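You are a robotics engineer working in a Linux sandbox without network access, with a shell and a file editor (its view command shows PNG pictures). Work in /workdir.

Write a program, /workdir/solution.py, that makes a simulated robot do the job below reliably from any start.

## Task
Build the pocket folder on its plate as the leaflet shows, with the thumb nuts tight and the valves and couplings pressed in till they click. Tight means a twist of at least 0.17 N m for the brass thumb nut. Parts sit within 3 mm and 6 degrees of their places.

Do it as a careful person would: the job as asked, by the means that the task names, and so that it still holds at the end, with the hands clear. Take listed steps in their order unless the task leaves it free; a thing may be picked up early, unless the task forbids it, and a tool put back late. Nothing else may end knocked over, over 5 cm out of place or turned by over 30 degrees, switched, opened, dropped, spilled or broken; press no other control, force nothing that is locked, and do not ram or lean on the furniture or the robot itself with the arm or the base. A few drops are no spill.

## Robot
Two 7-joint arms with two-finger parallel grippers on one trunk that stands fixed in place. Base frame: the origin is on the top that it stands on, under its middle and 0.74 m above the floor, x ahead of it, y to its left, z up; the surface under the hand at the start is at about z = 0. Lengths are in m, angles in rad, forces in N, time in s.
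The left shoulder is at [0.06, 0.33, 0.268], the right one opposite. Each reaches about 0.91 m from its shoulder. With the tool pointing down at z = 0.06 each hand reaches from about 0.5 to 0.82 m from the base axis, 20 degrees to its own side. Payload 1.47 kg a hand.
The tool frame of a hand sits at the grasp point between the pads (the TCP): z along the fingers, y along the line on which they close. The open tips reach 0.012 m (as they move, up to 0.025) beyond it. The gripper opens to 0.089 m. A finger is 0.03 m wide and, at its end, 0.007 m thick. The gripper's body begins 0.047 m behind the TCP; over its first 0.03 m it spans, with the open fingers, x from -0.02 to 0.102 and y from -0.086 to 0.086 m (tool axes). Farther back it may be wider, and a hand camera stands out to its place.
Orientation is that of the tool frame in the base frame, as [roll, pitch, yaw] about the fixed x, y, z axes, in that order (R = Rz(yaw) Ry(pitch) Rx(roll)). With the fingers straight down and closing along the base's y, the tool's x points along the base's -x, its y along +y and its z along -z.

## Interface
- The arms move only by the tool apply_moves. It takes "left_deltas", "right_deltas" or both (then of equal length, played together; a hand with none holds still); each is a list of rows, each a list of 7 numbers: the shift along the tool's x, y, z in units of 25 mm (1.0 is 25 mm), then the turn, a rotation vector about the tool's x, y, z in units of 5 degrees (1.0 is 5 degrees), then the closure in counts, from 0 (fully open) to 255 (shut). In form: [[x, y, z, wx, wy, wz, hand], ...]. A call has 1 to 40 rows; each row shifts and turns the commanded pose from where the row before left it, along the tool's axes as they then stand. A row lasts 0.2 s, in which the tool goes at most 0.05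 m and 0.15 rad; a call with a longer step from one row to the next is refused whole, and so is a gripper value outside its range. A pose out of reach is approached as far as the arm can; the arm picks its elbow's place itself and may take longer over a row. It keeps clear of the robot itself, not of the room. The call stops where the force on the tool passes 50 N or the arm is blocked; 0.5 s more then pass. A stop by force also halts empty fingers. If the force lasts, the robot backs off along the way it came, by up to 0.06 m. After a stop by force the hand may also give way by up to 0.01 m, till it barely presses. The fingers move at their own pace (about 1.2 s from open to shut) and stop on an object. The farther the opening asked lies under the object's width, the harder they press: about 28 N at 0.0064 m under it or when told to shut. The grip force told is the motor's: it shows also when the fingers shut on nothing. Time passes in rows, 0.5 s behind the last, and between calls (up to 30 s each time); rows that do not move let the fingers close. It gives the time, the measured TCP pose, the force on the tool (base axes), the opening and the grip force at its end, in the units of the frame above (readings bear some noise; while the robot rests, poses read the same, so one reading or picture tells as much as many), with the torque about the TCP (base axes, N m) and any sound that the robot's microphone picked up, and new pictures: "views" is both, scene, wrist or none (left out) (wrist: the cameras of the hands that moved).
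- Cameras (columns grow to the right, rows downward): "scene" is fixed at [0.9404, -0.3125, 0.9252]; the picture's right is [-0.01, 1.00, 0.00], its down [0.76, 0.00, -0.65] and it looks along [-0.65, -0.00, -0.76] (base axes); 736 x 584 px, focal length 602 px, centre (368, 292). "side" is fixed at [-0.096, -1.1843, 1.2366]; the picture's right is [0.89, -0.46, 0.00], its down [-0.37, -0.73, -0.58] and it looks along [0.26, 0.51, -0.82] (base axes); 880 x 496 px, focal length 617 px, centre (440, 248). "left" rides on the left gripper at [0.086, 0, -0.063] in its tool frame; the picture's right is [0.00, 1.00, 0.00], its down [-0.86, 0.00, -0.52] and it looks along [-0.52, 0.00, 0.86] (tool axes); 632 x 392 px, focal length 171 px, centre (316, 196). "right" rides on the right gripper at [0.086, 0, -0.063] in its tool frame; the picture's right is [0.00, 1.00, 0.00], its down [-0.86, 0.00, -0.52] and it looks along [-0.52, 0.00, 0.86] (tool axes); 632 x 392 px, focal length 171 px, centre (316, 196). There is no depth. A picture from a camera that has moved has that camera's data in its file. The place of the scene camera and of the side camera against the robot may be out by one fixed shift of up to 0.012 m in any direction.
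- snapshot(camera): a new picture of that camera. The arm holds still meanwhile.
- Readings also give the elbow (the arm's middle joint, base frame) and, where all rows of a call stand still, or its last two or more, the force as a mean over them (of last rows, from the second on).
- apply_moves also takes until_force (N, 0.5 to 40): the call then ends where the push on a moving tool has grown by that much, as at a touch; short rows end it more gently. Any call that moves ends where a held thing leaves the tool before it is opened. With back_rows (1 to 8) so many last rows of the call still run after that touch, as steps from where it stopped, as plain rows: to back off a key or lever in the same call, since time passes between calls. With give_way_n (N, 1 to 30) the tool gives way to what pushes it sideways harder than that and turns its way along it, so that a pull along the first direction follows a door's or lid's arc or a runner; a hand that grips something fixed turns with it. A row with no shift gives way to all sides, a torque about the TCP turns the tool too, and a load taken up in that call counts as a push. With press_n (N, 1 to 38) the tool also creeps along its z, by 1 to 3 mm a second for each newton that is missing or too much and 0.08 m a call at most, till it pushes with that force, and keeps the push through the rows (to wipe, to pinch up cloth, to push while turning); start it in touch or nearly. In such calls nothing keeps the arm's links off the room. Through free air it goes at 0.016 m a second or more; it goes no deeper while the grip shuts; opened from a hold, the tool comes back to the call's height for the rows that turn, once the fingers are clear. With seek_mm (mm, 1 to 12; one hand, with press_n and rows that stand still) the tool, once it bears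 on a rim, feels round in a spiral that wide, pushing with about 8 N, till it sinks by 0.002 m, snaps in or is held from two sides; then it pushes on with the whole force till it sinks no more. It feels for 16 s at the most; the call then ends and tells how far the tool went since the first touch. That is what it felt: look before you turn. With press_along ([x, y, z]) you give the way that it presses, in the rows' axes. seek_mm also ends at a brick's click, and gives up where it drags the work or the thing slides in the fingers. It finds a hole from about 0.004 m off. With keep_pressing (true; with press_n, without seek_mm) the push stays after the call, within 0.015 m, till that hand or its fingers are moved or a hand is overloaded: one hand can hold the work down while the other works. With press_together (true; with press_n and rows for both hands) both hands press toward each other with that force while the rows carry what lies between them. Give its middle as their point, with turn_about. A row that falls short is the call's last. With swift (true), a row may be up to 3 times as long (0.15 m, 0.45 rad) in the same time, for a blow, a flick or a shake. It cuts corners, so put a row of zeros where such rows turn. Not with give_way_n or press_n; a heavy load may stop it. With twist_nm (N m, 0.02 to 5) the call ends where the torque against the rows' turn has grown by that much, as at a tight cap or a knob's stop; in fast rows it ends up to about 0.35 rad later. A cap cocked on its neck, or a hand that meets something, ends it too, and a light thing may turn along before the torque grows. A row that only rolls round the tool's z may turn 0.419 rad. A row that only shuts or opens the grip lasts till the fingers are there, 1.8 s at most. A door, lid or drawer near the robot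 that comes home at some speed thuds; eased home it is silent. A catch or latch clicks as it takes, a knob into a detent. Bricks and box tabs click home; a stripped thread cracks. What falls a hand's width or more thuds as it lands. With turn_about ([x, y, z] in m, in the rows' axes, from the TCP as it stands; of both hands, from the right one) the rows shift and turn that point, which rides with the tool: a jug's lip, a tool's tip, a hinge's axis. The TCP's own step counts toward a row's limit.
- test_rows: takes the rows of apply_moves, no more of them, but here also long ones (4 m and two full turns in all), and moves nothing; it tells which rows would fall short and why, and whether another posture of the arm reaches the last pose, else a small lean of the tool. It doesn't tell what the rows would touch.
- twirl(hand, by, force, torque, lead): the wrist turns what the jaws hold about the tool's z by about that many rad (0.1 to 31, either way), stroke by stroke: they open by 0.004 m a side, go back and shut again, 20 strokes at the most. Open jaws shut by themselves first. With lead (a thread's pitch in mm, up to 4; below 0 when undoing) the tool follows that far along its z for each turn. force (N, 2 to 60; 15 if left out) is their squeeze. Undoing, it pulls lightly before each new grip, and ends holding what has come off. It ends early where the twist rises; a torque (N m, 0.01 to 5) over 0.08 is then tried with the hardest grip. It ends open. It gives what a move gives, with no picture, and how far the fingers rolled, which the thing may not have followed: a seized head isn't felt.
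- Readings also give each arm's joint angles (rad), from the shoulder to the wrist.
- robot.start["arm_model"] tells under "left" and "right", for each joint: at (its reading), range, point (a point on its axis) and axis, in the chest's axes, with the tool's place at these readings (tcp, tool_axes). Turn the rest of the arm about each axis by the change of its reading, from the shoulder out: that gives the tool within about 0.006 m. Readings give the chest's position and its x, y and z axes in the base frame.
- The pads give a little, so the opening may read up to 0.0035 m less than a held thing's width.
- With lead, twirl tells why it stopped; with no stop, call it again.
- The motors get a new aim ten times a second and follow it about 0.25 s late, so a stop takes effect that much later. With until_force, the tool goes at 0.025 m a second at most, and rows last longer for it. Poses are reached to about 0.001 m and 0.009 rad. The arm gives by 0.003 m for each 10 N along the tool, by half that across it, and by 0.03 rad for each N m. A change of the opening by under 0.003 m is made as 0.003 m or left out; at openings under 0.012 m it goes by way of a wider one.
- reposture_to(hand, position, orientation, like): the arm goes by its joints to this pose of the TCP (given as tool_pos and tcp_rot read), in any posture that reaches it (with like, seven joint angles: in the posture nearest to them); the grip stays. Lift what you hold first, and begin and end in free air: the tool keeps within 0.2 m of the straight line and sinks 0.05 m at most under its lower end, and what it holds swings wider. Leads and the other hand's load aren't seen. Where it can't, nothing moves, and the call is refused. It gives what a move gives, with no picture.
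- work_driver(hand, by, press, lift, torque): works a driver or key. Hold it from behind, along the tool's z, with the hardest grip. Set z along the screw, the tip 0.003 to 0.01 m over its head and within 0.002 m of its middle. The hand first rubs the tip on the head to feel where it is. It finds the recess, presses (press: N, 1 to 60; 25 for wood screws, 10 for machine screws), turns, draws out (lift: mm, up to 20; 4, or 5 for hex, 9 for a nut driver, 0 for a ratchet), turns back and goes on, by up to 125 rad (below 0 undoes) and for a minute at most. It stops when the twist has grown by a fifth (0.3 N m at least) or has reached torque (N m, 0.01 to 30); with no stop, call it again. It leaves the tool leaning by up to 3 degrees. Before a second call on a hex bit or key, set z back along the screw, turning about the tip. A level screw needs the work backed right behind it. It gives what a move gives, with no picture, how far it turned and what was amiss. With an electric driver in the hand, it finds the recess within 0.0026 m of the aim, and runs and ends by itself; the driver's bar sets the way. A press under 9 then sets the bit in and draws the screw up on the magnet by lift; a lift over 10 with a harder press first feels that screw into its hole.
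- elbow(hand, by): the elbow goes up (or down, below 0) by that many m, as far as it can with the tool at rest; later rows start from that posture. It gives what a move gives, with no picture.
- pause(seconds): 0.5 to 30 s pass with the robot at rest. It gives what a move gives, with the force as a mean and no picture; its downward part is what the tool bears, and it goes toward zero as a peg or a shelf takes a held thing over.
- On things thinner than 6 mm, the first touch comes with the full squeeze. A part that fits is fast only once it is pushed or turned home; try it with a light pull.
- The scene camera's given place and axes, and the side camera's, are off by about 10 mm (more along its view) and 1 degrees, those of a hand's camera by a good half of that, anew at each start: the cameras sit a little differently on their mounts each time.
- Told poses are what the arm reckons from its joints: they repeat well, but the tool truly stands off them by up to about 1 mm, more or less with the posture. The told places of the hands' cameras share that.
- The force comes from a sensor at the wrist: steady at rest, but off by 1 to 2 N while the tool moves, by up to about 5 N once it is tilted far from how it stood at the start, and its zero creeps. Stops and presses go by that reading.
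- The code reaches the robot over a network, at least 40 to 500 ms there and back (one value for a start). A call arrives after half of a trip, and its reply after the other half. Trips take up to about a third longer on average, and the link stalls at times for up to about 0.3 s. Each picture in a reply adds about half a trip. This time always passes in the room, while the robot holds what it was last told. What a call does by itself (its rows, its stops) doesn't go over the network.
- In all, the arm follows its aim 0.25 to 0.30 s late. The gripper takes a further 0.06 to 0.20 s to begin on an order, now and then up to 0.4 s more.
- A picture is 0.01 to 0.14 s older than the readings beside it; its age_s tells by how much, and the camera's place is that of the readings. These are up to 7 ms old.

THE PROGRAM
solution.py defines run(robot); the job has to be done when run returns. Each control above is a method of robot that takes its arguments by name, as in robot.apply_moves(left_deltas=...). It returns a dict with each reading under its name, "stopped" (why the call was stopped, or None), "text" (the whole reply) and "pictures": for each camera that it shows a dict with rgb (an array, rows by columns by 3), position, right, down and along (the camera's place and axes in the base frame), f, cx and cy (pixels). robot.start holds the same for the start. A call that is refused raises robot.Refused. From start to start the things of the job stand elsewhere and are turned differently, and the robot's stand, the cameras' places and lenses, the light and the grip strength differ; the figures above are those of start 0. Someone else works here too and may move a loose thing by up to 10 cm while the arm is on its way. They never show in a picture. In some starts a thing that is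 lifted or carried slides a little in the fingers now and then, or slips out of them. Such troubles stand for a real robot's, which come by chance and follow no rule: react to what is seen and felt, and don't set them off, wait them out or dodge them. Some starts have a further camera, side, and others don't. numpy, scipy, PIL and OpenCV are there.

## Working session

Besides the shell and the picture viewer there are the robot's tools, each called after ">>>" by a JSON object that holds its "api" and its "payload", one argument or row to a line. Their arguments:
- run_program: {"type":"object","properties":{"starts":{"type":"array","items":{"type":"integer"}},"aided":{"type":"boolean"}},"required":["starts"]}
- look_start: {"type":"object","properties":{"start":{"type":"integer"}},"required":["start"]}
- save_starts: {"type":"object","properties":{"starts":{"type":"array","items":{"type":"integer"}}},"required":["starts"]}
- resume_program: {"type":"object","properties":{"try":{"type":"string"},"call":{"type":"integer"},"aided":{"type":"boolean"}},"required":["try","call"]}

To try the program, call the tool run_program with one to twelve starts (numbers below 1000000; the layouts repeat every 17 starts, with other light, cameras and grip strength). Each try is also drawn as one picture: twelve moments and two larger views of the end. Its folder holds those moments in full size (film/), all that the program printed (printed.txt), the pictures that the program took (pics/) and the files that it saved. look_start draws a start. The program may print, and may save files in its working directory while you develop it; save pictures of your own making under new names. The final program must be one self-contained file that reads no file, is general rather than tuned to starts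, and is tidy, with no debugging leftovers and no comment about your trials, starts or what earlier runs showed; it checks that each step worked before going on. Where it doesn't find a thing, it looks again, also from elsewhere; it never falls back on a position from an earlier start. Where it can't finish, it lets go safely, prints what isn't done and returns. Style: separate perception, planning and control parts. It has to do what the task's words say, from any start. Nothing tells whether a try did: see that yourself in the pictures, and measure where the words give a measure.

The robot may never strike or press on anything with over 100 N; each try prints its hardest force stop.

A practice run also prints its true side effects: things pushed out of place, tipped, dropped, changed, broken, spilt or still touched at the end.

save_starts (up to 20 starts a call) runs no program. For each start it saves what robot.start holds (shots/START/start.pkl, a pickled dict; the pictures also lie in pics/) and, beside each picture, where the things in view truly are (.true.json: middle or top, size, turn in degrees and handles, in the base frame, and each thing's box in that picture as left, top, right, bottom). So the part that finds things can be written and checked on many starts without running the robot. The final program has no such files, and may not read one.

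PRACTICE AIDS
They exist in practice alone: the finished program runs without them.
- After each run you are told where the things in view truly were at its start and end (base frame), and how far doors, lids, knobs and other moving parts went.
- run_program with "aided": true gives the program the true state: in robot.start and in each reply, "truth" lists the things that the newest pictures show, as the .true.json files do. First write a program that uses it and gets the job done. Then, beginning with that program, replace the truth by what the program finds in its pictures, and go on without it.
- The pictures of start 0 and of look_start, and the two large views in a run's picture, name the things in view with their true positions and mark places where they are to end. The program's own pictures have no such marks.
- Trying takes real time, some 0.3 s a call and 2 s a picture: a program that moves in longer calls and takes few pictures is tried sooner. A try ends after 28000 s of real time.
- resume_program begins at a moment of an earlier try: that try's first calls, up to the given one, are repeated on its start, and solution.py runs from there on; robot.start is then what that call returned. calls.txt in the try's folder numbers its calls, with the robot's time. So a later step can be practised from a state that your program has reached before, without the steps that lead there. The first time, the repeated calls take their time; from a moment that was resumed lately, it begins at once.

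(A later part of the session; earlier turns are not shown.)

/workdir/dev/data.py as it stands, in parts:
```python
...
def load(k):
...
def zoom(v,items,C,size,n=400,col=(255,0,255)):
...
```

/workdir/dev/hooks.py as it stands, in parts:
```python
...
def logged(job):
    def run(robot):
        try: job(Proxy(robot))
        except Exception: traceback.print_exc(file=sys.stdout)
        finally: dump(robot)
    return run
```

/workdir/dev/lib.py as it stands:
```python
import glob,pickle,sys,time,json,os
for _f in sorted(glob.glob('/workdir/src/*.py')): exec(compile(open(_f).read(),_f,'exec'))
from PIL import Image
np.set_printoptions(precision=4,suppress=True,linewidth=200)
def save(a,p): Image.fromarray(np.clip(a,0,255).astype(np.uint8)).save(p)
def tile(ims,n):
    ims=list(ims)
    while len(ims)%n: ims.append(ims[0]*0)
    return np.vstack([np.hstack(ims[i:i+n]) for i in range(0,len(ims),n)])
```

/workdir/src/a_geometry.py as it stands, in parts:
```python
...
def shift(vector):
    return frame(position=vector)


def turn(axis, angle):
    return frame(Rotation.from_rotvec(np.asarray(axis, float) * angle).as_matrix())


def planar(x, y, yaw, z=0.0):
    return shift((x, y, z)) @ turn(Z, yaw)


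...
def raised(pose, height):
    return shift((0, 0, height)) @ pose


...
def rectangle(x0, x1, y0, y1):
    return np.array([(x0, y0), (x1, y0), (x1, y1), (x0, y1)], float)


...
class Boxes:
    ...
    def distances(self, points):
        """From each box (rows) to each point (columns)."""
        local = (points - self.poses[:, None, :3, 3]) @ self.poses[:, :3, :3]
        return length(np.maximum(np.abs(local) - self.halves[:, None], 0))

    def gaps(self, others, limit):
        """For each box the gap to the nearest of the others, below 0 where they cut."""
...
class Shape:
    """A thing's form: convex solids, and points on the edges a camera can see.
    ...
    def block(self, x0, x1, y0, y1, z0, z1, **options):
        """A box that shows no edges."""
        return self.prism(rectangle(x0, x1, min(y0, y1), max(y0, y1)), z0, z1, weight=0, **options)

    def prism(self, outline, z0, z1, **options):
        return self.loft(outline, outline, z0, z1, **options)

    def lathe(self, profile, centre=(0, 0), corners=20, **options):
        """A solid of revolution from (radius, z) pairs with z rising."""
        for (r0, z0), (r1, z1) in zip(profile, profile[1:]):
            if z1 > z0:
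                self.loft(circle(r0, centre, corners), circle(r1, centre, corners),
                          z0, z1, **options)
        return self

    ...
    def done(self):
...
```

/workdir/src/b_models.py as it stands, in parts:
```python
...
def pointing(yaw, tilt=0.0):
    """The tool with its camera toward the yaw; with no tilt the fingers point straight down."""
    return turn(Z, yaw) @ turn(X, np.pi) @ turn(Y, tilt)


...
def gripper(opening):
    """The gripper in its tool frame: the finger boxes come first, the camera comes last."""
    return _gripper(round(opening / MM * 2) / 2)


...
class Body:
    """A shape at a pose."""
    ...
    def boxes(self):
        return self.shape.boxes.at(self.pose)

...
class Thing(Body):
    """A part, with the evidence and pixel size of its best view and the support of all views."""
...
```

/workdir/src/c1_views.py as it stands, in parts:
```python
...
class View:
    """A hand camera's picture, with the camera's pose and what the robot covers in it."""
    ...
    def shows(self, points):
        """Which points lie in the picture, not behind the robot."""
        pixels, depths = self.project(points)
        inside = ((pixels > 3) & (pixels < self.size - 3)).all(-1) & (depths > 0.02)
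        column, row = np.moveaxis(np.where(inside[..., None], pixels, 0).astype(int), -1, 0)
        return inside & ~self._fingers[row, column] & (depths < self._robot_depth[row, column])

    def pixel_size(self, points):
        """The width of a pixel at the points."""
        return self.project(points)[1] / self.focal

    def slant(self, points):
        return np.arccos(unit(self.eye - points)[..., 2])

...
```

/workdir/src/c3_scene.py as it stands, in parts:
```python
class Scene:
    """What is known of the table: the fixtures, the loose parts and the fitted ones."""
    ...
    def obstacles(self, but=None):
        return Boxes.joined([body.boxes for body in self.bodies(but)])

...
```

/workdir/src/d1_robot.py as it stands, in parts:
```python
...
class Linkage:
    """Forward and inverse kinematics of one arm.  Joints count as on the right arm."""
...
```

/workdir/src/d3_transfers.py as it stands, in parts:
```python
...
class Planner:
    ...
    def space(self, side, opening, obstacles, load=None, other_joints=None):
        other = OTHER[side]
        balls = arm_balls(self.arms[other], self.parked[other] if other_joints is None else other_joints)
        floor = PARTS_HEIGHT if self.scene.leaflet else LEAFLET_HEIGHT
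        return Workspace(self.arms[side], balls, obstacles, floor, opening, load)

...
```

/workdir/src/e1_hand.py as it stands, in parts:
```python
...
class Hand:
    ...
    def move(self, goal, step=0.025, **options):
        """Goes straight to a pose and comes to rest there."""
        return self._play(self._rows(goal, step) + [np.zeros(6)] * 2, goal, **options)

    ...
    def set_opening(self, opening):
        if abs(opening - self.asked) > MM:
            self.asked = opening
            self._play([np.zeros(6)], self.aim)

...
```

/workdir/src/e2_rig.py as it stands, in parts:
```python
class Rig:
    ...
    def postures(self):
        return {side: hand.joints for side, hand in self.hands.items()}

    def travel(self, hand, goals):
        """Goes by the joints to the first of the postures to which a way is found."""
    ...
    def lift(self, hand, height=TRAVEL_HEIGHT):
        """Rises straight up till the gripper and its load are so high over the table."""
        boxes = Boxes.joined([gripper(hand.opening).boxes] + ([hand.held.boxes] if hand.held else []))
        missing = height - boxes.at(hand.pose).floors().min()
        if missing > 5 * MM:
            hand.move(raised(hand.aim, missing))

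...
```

```bash
cd /workdir; grep -v " repos \| apply look" runs/016_start20/printed.txt | cut -c1-260; grep -c repos runs/016_start20/printed.txt; head -90 runs/016_start20/printed.txt | cut -c1-100
```

```text
1 1s l apply lift<find_fixtures [321.  224.1 372.3] F [0.0, 0.1, -0.3] w 0.0888
2 2s r apply lift<find_fixtures [ 371.8 -123.1  372.1] F [-0.1, -0.2, -0.2] w 0.0888
7 snap left picture<view<look
10 snap left picture<view<look
13 snap left picture<view<look
16 snap left picture<view<look
19 snap left picture<view<look
22 snap left picture<view<look
29 snap right picture<view<look
32 snap right picture<view<look
35 snap right picture<view<look
38 snap right picture<view<look
41 snap right picture<view<look
46 snap left picture<view<look
50 snap left picture<view<look
55 snap right picture<view<look
65 snap right picture<view<look
73 snap right picture<view<look
78 snap left picture<view<look
83 snap left picture<view<look
86 snap left picture<view<look
90 snap left picture<view<look
99 snap left picture<view<look
109 snap right picture<view<look
113 snap left picture<view<look
117 snap left picture<view<look
121 snap right picture<view<look
125 snap right picture<view<look
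128 snap right picture<view<look
134 snap right picture<view<look
140 snap left picture<view<look
144 snap left picture<view<look
150 snap right picture<view<look
156 snap left picture<view<look
161 snap right picture<view<look
found all False
rack [([0.447, -0.098], 597)]
template [([0.564, 0.542], 173)]
long bar [([0.384, 0.512], 171), ([0.03, 0.591], 76)]
short bar [([0.225, 0.596], 173), ([0.002, 0.432], 149)]
cylinder [([0.208, -0.118], 332), ([0.569, -0.088], 551), ([0.253, -0.288], 239), ([0.402, -0.307], 257)]
thumb nut [([0.087, 0.028], 181), ([0.183, -0.042], 219), ([0.286, -0.037], 217), ([0.196, -0.236], 102)]
manifold [([0.328, 0.692], 146)]
valve [([0.519, 0.007], 65), ([0.439, -0.017], 20), ([0.354, -0.212], 29)]
red coupling [([0.308, -0.145], 153)]
green coupling [([0.435, -0.216], 14)]
167 snap left picture<view<look
170 snap left picture<view<look
172 REFUSED reposture_to travel<look it found no way there; nothing moved
175 snap left picture<view<look
188 snap left picture<view<look
196 snap right picture<view<look
204 snap right picture<view<look
212 snap right picture<view<look
cpu 67 real 378 views 40
130
1 1s l apply lift<find_fixtures [321.  224.1 372.3] F [0.0, 0.1, -0.3] w 0.0888
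2 2s r apply lift<find_fixtures [ 371.8 -123.1  372.1] F [-0.1, -0.2, -0.2] w 0.0888
3 5s r repos travel<park<use [ 383.  -510.9  379.2] F [0.1, -0.1, -0.1] w 0.0888
4 7s r repos travel<park<use [  49.9 -700.   380. ] F [0.0, -0.1, -0.3] w 0.0888
5 10s l repos travel<look<_locate_plate [358.9 184.5 381. ] F [0.0, 0.1, -0.1] w 0.0888
6 11s l apply look<_locate_plate<find_fixtures [358.8 184.6 381. ] F [0.1, 0.1, -0.1] w 0.0888
7 snap left picture<view<look
8 14s l repos travel<look<_calibrate [324.  248.5 199.1] F [0.1, 0.0, -0.3] w 0.0888
9 15s l apply look<_calibrate<find_fixtures [324.  248.4 198.9] F [-0.1, 0.0, -0.2] w 0.0888
10 snap left picture<view<look
11 18s l repos travel<look<_calibrate [338.8 211.2 137.3] F [-0.1, 0.1, -0.8] w 0.0888
12 20s l apply look<_calibrate<find_fixtures [338.8 211.2 137.2] F [0.0, 0.1, -0.9] w 0.0888
13 snap left picture<view<look
14 22s l repos travel<look<_calibrate [314.7 170.2 179.2] F [-0.2, 0.0, 0.0] w 0.0888
15 23s l apply look<_calibrate<find_fixtures [314.7 170.5 178.9] F [-0.2, 0.0, 0.0] w 0.0888
16 snap left picture<view<look
17 25s l repos travel<look<_calibrate [343.7 198.  126.8] F [0.1, 0.0, -0.6] w 0.0888
18 27s l apply look<_calibrate<find_fixtures [343.7 197.9 126.7] F [-0.4, 0.0, -0.6] w 0.0888
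19 snap left picture<view<look
20 33s l repos travel<look<_calibrate [387.3 238.5 160.9] F [0.2, -0.1, -0.4] w 0.0888
21 34s l apply look<_calibrate<find_fixtures [387.3 238.6 160.9] F [0.2, 0.2, -0.4] w 0.0888
22 snap left picture<view<look
23 38s l repos travel<park<use [304.2 568.8 121.2] F [0.1, 0.2, -0.5] w 0.0888
24 41s l repos travel<park<use [ 49.5 699.6 380.7] F [0.0, 0.2, -0.6] w 0.0888
25 44s r repos travel<look<_calibrate [ 543.3 -456.1  327.2] F [0.1, -0.4, 0.1] w 0.0888
26 46s r repos travel<look<_calibrate [ 565.3 -100.6  273.1] F [-0.6, 0.0, 0.0] w 0.0888
27 48s r repos travel<look<_calibrate [322.2 205.8 202.8] F [-0.3, -0.5, 0.2] w 0.0888
28 50s r apply look<_calibrate<find_fixtures [322.4 206.7 202.6] F [-0.5, -0.2, 0.4] w 0.0888
29 snap right picture<view<look
30 52s r repos travel<look<_calibrate [330.8 195.5 135.3] F [-0.6, 0.2, 0.4] w 0.0888
31 53s r apply look<_calibrate<find_fixtures [330.9 195.7 135.7] F [-0.8, 0.1, 0.3] w 0.0888
32 snap right picture<view<look
33 55s r repos travel<look<_calibrate [290.4 176.7 178.6] F [0.5, 0.5, -0.7] w 0.0888
34 56s r apply look<_calibrate<find_fixtures [290.3 176.6 177.3] F [0.3, 0.7, -0.3] w 0.0888
35 snap right picture<view<look
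36 59s r repos travel<look<_calibrate [329.2 185.9 125.9] F [0.3, -0.2, 0.4] w 0.0888
37 60s r apply look<_calibrate<find_fixtures [328.8 185.3 126. ] F [0.4, -0.5, 0.1] w 0.0888
38 snap right picture<view<look
39 63s r repos travel<look<_calibrate [338.7 199.3 173.3] F [-0.1, -0.6, 0.7] w 0.0888
40 64s r apply look<_calibrate<find_fixtures [338.6 199.4 173.4] F [-0.1, -0.2, 0.5] w 0.0888
41 snap right picture<view<look
42 83s r repos travel<park<use [ 546.1 -448.2  295.9] F [-0.1, 0.1, 0.1] w 0.0888
43 86s r repos travel<park<use [  50.2 -698.7  380.1] F [0.0, -0.2, 0.5] w 0.0888
44 90s l repos travel<look<look_at [-61.3 435.4 147.8] F [0.1, 0.0, -0.1] w 0.0888
45 91s l apply look<look_at<search [-61.3 435.7 147.9] F [0.2, 0.0, 0.0] w 0.0888
46 snap left picture<view<look
47 94s l repos travel<look<look_at [ 72.3 669.2 155.7] F [0.6, 0.2, -0.3] w 0.0888
48 96s l repos travel<look<look_at [541.2 562.5 148.2] F [0.4, -0.4, -0.6] w 0.0888
49 98s l apply look<look_at<search [541.3 564.2 148.3] F [0.1, 0.3, -0.4] w 0.0888
50 snap left picture<view<look
51 103s l repos travel<park<use [ 50.1 700.1 380.3] F [0.0, 0.0, -0.1] w 0.0888
52 105s r repos travel<look<look_at [ 328.1 -581.5  199.8] F [0.2, -0.2, 0.4] w 0.0888
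53 108s r repos travel<look<look_at [ 395.5 -261.6  147.6] F [-0.1, -0.2, 0.0] w 0.0888
54 109s r apply look<look_at<search [ 395.4 -261.5  147.6] F [0.1, -0.5, -0.1] w 0.0888
55 snap right picture<view<look
56 116s r repos travel<look<look_at [ 582.4 -292.6  660.1] F [-0.1, 0.2, -0.6] w 0.0888
57 118s r repos travel<look<look_at [ 532.1 -581.2  822.1] F [-0.7, 0.4, -1.2] w 0.0888
58 121s r repos travel<look<look_at [ 764.3 -755.3  491.5] F [-0.2, 0.6, -1.4] w 0.0888
59 123s r repos travel<look<look_at [ 620.  -563.2  795.6] F [0.3, 0.3, -1.4] w 0.0888
60 125s r repos travel<look<look_at [ 202.5 -350.4  997. ] F [0.4, -0.4, -1.4] w 0.0888
61 127s r repos travel<look<look_at [-257.2 -127.9  833.5] F [0.8, -0.7, -0.9] w 0.0888
62 128s r repos travel<look<look_at [-462.8  -23.1  374.6] F [0.7, -0.7, -0.3] w 0.0888
63 131s r repos travel<look<look_at [-115.9 -100.4  148.1] F [-0.2, 0.7, -0.3] w 0.0888
64 132s r apply look<look_at<search [-115.8 -100.4  148. ] F [-0.2, 0.6, -0.4] w 0.0888
65 snap right picture<view<look
66 137s r repos travel<look<look_at [-315.5  -94.7  440. ] F [0.7, -0.3, -1.3] w 0.0888
67 140s r repos travel<look<look_at [-383.6 -389.7  744.6] F [-0.1, -1.1, -0.8] w 0.0888
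68 142s r repos travel<look<look_at [ 174.1 -269.9 1002.8] F [0.2, -0.3, -1.4] w 0.0888
69 144s r repos travel<look<look_at [443.7  96.2 576.3] F [0.6, 0.4, -1.2] w 0.0888
70 146s r repos travel<look<look_at [ 544.7 -107.3  170.2] F [-0.3, 0.1, -0.1] w 0.0888
71 148s r repos travel<look<look_at [ 644.7 -179.2  147.3] F [-0.7, -0.2, -0.1] w 0.0888
72 150s r apply look<look_at<search [ 644.5 -178.7  147.6] F [-0.5, -0.1, -0.3] w 0.0888
73 snap right picture<view<look
74 154s r repos travel<park<use [ 459.6 -648.8  222.4] F [-0.3, -0.3, 0.5] w 0.0888
75 158s r repos travel<park<use [  50.8 -700.1  379.3] F [-0.2, -0.3, 0.3] w 0.0888
76 161s l repos travel<look<look_at [122.1 721.1 148.2] F [0.4, 0.4, -0.7] w 0.0888
77 162s l apply look<look_at<search [122.  720.8 148.3] F [-0.2, 0.1, -0.5] w 0.0888
78 snap left picture<view<look
79 166s l repos travel<look<look_at [476.9 762.9 183. ] F [0.2, 0.3, -0.5] w 0.0888
80 168s l repos travel<look<look_at [602.3 632.5  68.5] F [0.1, 0.4, -0.3] w 0.0888
81 170s l repos travel<look<look_at [723.7 500.4 149. ] F [-0.1, 0.5, -0.4] w 0.0888
82 171s l apply look<look_at<search [724.  500.1 148.7] F [0.4, 0.0, -0.2] w 0.0888
83 snap left picture<view<look
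84 175s l repos travel<look<look_at [730.4 640.7  78.1] F [0.4, 0.1, 0.2] w 0.0888
85 176s l apply look<look_at<search [730.5 640.9  78.3] F [0.3, 0.5, 0.0] w 0.0888
86 snap left picture<view<look
87 180s l repos travel<look<look_at [754.4 594.7 348.3] F [0.1, 0.2, -0.2] w 0.0888
88 184s l repos travel<look<look_at [154.2 277.9 127.1] F [0.1, 0.7, -1.0] w 0.0888
89 185s l apply look<look_at<search [154.2 277.9 127.1] F [0.1, 0.6, -1.0] w 0.0888
90 snap left picture<view<look
```

```bash
cd /workdir; cat > dev/rl.py <<'E'
# loads run logs
exec(open('/workdir/dev/data.py').read())
KN={k.name:k for k in KINDS}
def rundir(n,s=None): return sorted(glob.glob('/workdir/runs/%03d_start%s'%(n,'*' if s is None else s)))[0]
def runlog(d):
    L=pickle.load(open(d+'/log.pkl','rb')); V=[]
    for r in L['views']:
        v=View(r['picture'],r['tool'],r['opening'],r['balls'],L['end']['corr'][r['side']]); v.__dict__.update(side=r['side'],tag=r['tag'],call=r['call'],held=r['held'],state=r['state']); V.append(v)
    return L,V
def scene_of(L,st):
    arms={s:Linkage(s,L['start']) for s in SIDES}; sc=Scene([a.shoulder for a in arms.values()])
    sc.plate=Body(PLATE,st['plate']); sc.leaflet=Body(LEAFLET,st['leaflet'])
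    sc.loose=[Thing(KN[n],*r) for n,*r in st['loose']]; sc.fitted=[Thing(KN[n],T) for n,T in st['fitted']]; sc.ground=list(st['ground'])
    return sc,arms
E
cat > dev/t8.py <<'E'
exec(open('/workdir/dev/rl.py').read())
L,V=runlog(rundir(16)); ims=[]
for C in ([0.297,-0.204,0.007],[0.354,-0.213,0.007]):
    C=np.array(C); vs=sorted([v for v in V if v.shows(C)],key=lambda v:v.pixel_size(C)/np.cos(v.slant(C)))[:4]
    for v in vs: print(v.call,v.pixel_size(C),v.slant(C)/DEG); ims.append(zoom(v,[],C,0.1,300))
save(tile(ims,4),'pics/a.png')
def mast(r=48,h=35,x1=70,w=22,z0=95,z1=115,s=32,sz=50):
    sh=Shape(3).lathe([(r,0),(r,h)],corners=32).prism(rectangle(-s,s,-s,s),h,sz).prism(rectangle(-120,x1,-w,w),z0,z1)
    return sh.done()
M=mast(*map(float,sys.argv[1:])); ims=[]
for v in V[-7:]:
    v._robot_depth=v._robot_depth*0+9; print(v.eye); ims.append(zoom(v,[(M,np.eye(4))],(0,0,0.06),0.26,450))
save(tile(ims[:6],3),'pics/b.png')
E
OMP_NUM_THREADS=1 python3 dev/t8.py
```

```text
161 0.0009952305231629868 38.243558003827744
55 0.0013997426040838147 16.55494043949587
204 0.0011538855695585315 51.75169682601737
170 0.0014476234890021243 54.29170109687911
161 0.0010014224256633779 24.478544634350786
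55 0.0014068833904528656 7.006716406368198
170 0.0013058621448296776 56.921055158372226
35 0.0016244885792476185 56.93381481237167
[ 0.1712 -0.0643  0.2564]
[0.1463 0.1079 0.256 ]
[-0.095   0.1917  0.2045]
[-0.1595 -0.137   0.2047]
[ 0.1432 -0.1095  0.256 ]
[-0.0177 -0.1698  0.2565]
[-0.1581  0.1373  0.2059]
```

View /workdir/pics/a.png

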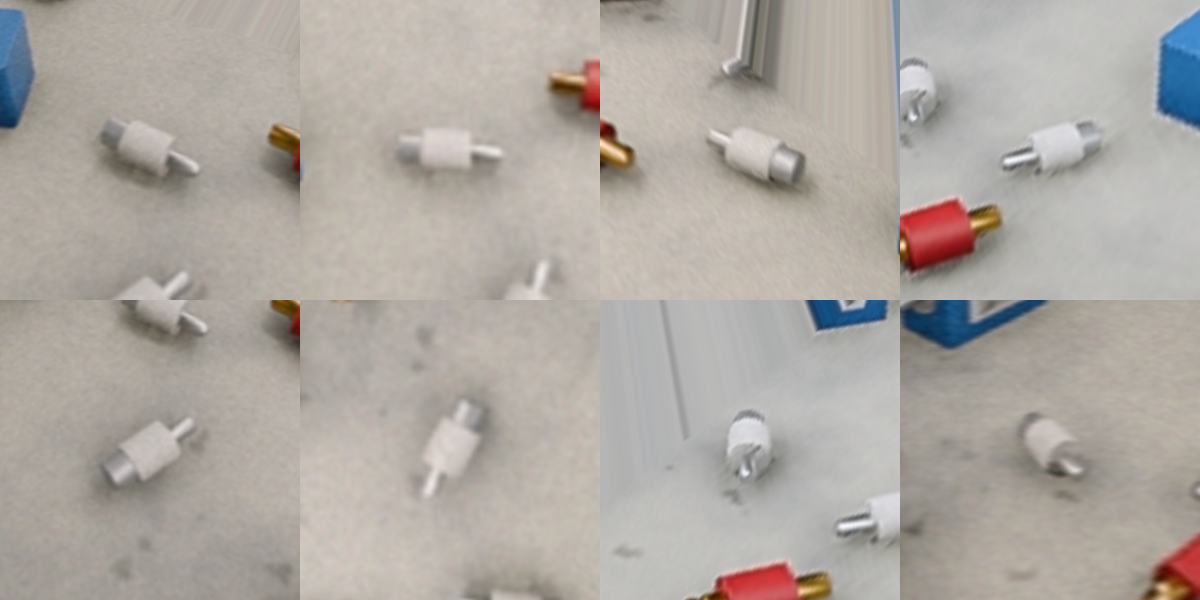

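View /workdir/pics/b.png

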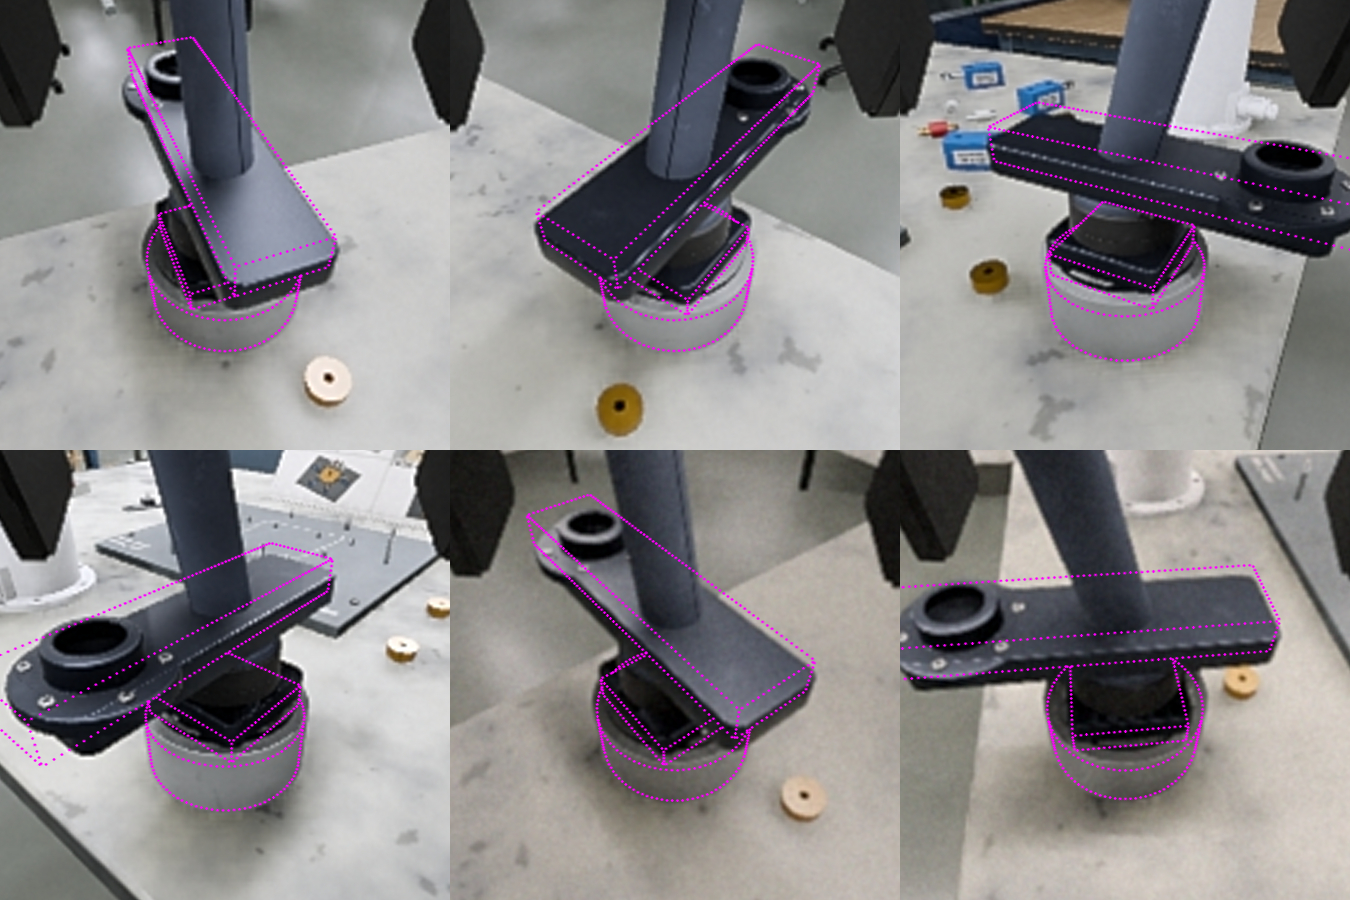

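```bash
cd /workdir; cat > solution.py <<'E'
exec(open('/workdir/dev/hooks.py').read())
MAST=Shape().block(-110,71,-24,24,88,108).block(-32,32,-32,32,40,88)
for a in range(0,180,30): MAST.block(-46.5,46.5,-12.5,12.5,0,40,at=turn(Z,a*DEG))
MAST=MAST.done()
def job(robot):
    rig=Rig(robot)
    for h in rig.hands.values(): rig.lift(h,0.36)
    h=rig.use('left'); h.set_opening(0.036)
    rig.scene.leaflet=Body(LEAFLET,planar(0.55,0.2,0))
    sp=rig.planner.space('left',0.036,rig.scene.obstacles())
    def probe(name,P,d):
        P0=raised(shift(-0.1*d)@P,0); top=raised(P0,0.1)
        ps=sp.postures(top,h.joints)
        if not ps: print(name,'no posture'); return
        rig.travel(h,[q for _,q in ps]); h.move(top)
        c=float(255*(1-0.036/FULL_OPENING)); R=P[:3,:3]
        rows=[np.r_[-0.1*Z@R/0.025,0,0,0,c].tolist()]+[np.r_[0.004*d@R/0.025,0,0,0,c].tolist()]*39
        t=robot.test_rows(left_deltas=rows)['text']; print('PROBE',name,t[:420].replace('\n',' | '))
        out=[]
        for i in range(2,41,2):
            T=shift(0.004*(i-1)*d)@P0; b=gripper(0.036).boxes.at(T)
            feet=np.array([(0.06,s*0.33,z) for s in (1,-1) for z in np.arange(0.02,0.27,0.01)])
            out.append('%d:%.0f/%.0f'%(i,b.gaps(MAST.boxes,0.1).min()*1000,(b.distances(feet).min()-0.047)*1000))
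        print('   gaps',' '.join(out))
    probe('bracket, finger side',shift((0.13,0,0.035))@pointing(90*DEG),-X)
    probe('bracket, rear',shift((0.13,0,0.035))@pointing(0),-X)
    probe('foot, tilted tips',shift((0.0,0.09,0.035))@pointing(-90*DEG,55*DEG),-Y)
    probe('tilted beside',shift((0.10,0.0,0.035))@pointing(-90*DEG,55*DEG),-X)
    probe('own base rear',shift((0.18,0.33,0.035))@pointing(0,-20*DEG),-X)
    probe('other base',shift((0.16,-0.3,0.035))@pointing(0,-20*DEG),-X)
run=logged(job)
E
```

```text
(no output)
```

>>> {"api": "run_program", "payload": {
  "starts": [20]
}}

```text
start 20: the program ran to its end; ended at 37 s after 23 calls; force stops 0; side effects: none; picture: runs/017_start20/film.png
truly, at the start (base frame, m): pocket template middle [0.564, 0.542, 0.013], turned 70.0 degrees; long folding bar middle [0.029, 0.591, 0.014], turned -89.0 degrees; air cylinder middle [0.207, -0.118, 0.015], turned -65.0 degrees; short folding bar middle [0.225, 0.597, 0.014], turned -107.0 degrees; air cylinder middle [0.253, -0.289, 0.015], turned -13.0 degrees; short folding bar middle [0.003, 0.432, 0.014], turned -132.0 degrees; air cylinder middle [0.403, -0.308, 0.015], turned 141.0 degrees; long folding bar middle [0.384, 0.512, 0.014], turned -20.0 degrees; air cylinder middle [0.568, -0.088, 0.015], turned 95.0 degrees; air manifold middle [0.328, 0.692, 0.011], turned -161.0 degrees; brass thumb nut middle [0.196, -0.236, 0.007], turned 167.0 degrees; throttle valve middle [0.354, -0.213, 0.007], turned -57.0 degrees; brass thumb nut middle [0.183, -0.041, 0.007], turned -113.0 degrees; throttle valve middle [0.439, -0.015, 0.007], turned -6.0 degrees; brass thumb nut middle [0.086, 0.028, 0.007], turned 16.0 degrees; throttle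 valve middle [0.297, -0.204, 0.007], turned 145.0 degrees
truly, at the end (base frame, m): pocket template middle [0.564, 0.542, 0.013], turned 70.0 degrees; long folding bar middle [0.029, 0.591, 0.014], turned -89.0 degrees; air cylinder middle [0.207, -0.118, 0.015], turned -65.0 degrees; short folding bar middle [0.225, 0.597, 0.014], turned -107.0 degrees; air cylinder middle [0.253, -0.289, 0.015], turned -13.0 degrees; short folding bar middle [0.003, 0.432, 0.014], turned -132.0 degrees; air cylinder middle [0.403, -0.308, 0.015], turned 141.0 degrees; long folding bar middle [0.384, 0.512, 0.014], turned -20.0 degrees; air cylinder middle [0.568, -0.088, 0.015], turned 95.0 degrees; air manifold middle [0.328, 0.692, 0.011], turned -161.0 degrees; brass thumb nut middle [0.196, -0.236, 0.007], turned 167.0 degrees; throttle valve middle [0.354, -0.213, 0.007], turned -57.0 degrees; brass thumb nut middle [0.183, -0.041, 0.007], turned -113.0 degrees; throttle valve middle [0.439, -0.015, 0.007], turned -6.0 degrees; brass thumb nut middle [0.086, 0.028, 0.007], turned 16.0 degrees; throttle valve middle [0.297, -0.204, 0.007], turned 145.0 degrees
20/179 22:12/176 24:4/174 26:-4/172 28:-12/170 30:-20/168 32:-27/167 34:-27/166 36:-27/166 38:-27/165 40:-27/165
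9 19s l repos travel [229.6  -0.1 134.9] F [0.0, 0.2, -0.4] w 0.036
10 20s l apply  [229.6  -0.  134.8] F [0.0, 0.1, -0.5] w 0.036
PROBE bracket, rear every row is in reach
   gaps 2:89/254 4:81/250 6:73/247 8:65/243 10:57/240 12:49/237 14:41/235 16:33/232 18:25/230 20:17/228 22:9/226 24:1/225 26:-2/223 28:-2/222 30:-2/221 32:-2/221 34:-2/220 36:-9/220 38:-17/220 40:-25/220
foot, tilted tips no posture
12 22s l repos travel [313.7  -9.4  96.1] F [-0.1, 0.0, -0.2] w 0.036
13 24s l repos travel [200.    0.4 135.5] F [0.3, -0.4, 0.2] w 0.036
14 25s l apply  [200.1   0.2 135.3] F [0.3, -0.3, 0.1] w 0.036
PROBE tilted beside left hand would fall short: row 15, 16, 17, 18, 19, 20, 21, 22, 23, 24, 25, 26, 27, 28, 29, 30, 31, 32, 33, 34, 35, 36, 37, 38, 39, 40 (row 15: the arm would meet the robot's body; short by 0.004 m and 0.0 rad; no clear posture reaches the last pose from here)
   gaps 2:62/136 4:54/133 6:46/130 8:38/127 10:30/124 12:22/122 14:14/120 16:6/119 18:2/117 20:2/117 22:2/116 24:2/116 26:2/116 28:-3/116 30:-11/116 32:-14/116 34:-14/116 36:-20/116 38:-28/116 40:-32/116
16 27s l repos travel [376.4 190.6 108.3] F [0.2, -0.2, -0.1] w 0.036
17 29s l repos travel [279.9 330.5 134.9] F [0.1, 0.2, -0.4] w 0.036
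18 31s l apply  [279.8 330.  135.1] F [0.0, 0.1, -0.5] w 0.036
PROBE own base rear left hand would fall short: row 32, 33, 34, 35, 36, 37, 38, 39, 40 (row 32: the arm would meet the robot's body; short by 0.004 m and 0.0 rad; no clear posture reaches the last pose from here)
   gaps 2:100/131 4:100/123 6:100/115 8:100/107 10:100/99 12:100/91 14:100/83 16:100/75 18:100/67 20:100/59 22:100/51 24:100/43 26:100/35 28:100/27 30:100/19 32:100/11 34:100/3 36:100/-5 38:100/-12 40:100/-20
20 33s l repos travel [435.6  43.2 186.3] F [-0.1, 0.4, -0.3] w 0.036
21 35s l repos travel [ 259.6 -298.5  135.2] F [0.1, 0.3, -0.5] w 0.036
22 37s l apply  [ 260.  -301.9  134.8] F [-0.1, -0.1, -0.4] w 0.036
PROBE other base left hand would fall short: row 27, 28, 29, 30, 31, 32, 33, 34, 35, 36, 37, 38, 39, 40 (row 27: the arm would meet the robot's body; short by 0.007 m and 0.0 rad; no clear posture reaches the last pose from here)
   gaps 2:100/112 4:100/104 6:100/96 8:100/88 10:100/80 12:100/72 14:100/64 16:100/56 18:100/48 20:100/40 22:100/32 24:100/24 26:100/16 28:100/8 30:100/1 32:100/-7 34:100/-15 36:100/-22 38:100/-29 40:100/-34
cpu 1 real 23 views 0
```

```bash
cd /workdir; grep -A1 "PROBE bracket, finger" runs/017_start20/printed.txt
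```

```text
PROBE bracket, finger side left hand would fall short: row 34, 35, 36, 37, 38, 39, 40 (row 34: the arm would meet the robot's body; short by 0.004 m and 0.0 rad; no clear posture reaches the last pose from here)
   gaps 2:92/212 4:84/207 6:76/203 8:68/199 10:60/195 12:52/191 14:44/188 16:36/184 18:28/181 20:20/179 22:12/176 24:4/174 26:-4/172 28:-12/170 30:-20/168 32:-27/167 34:-27/166 36:-27/166 38:-27/165 40:-27/165
```

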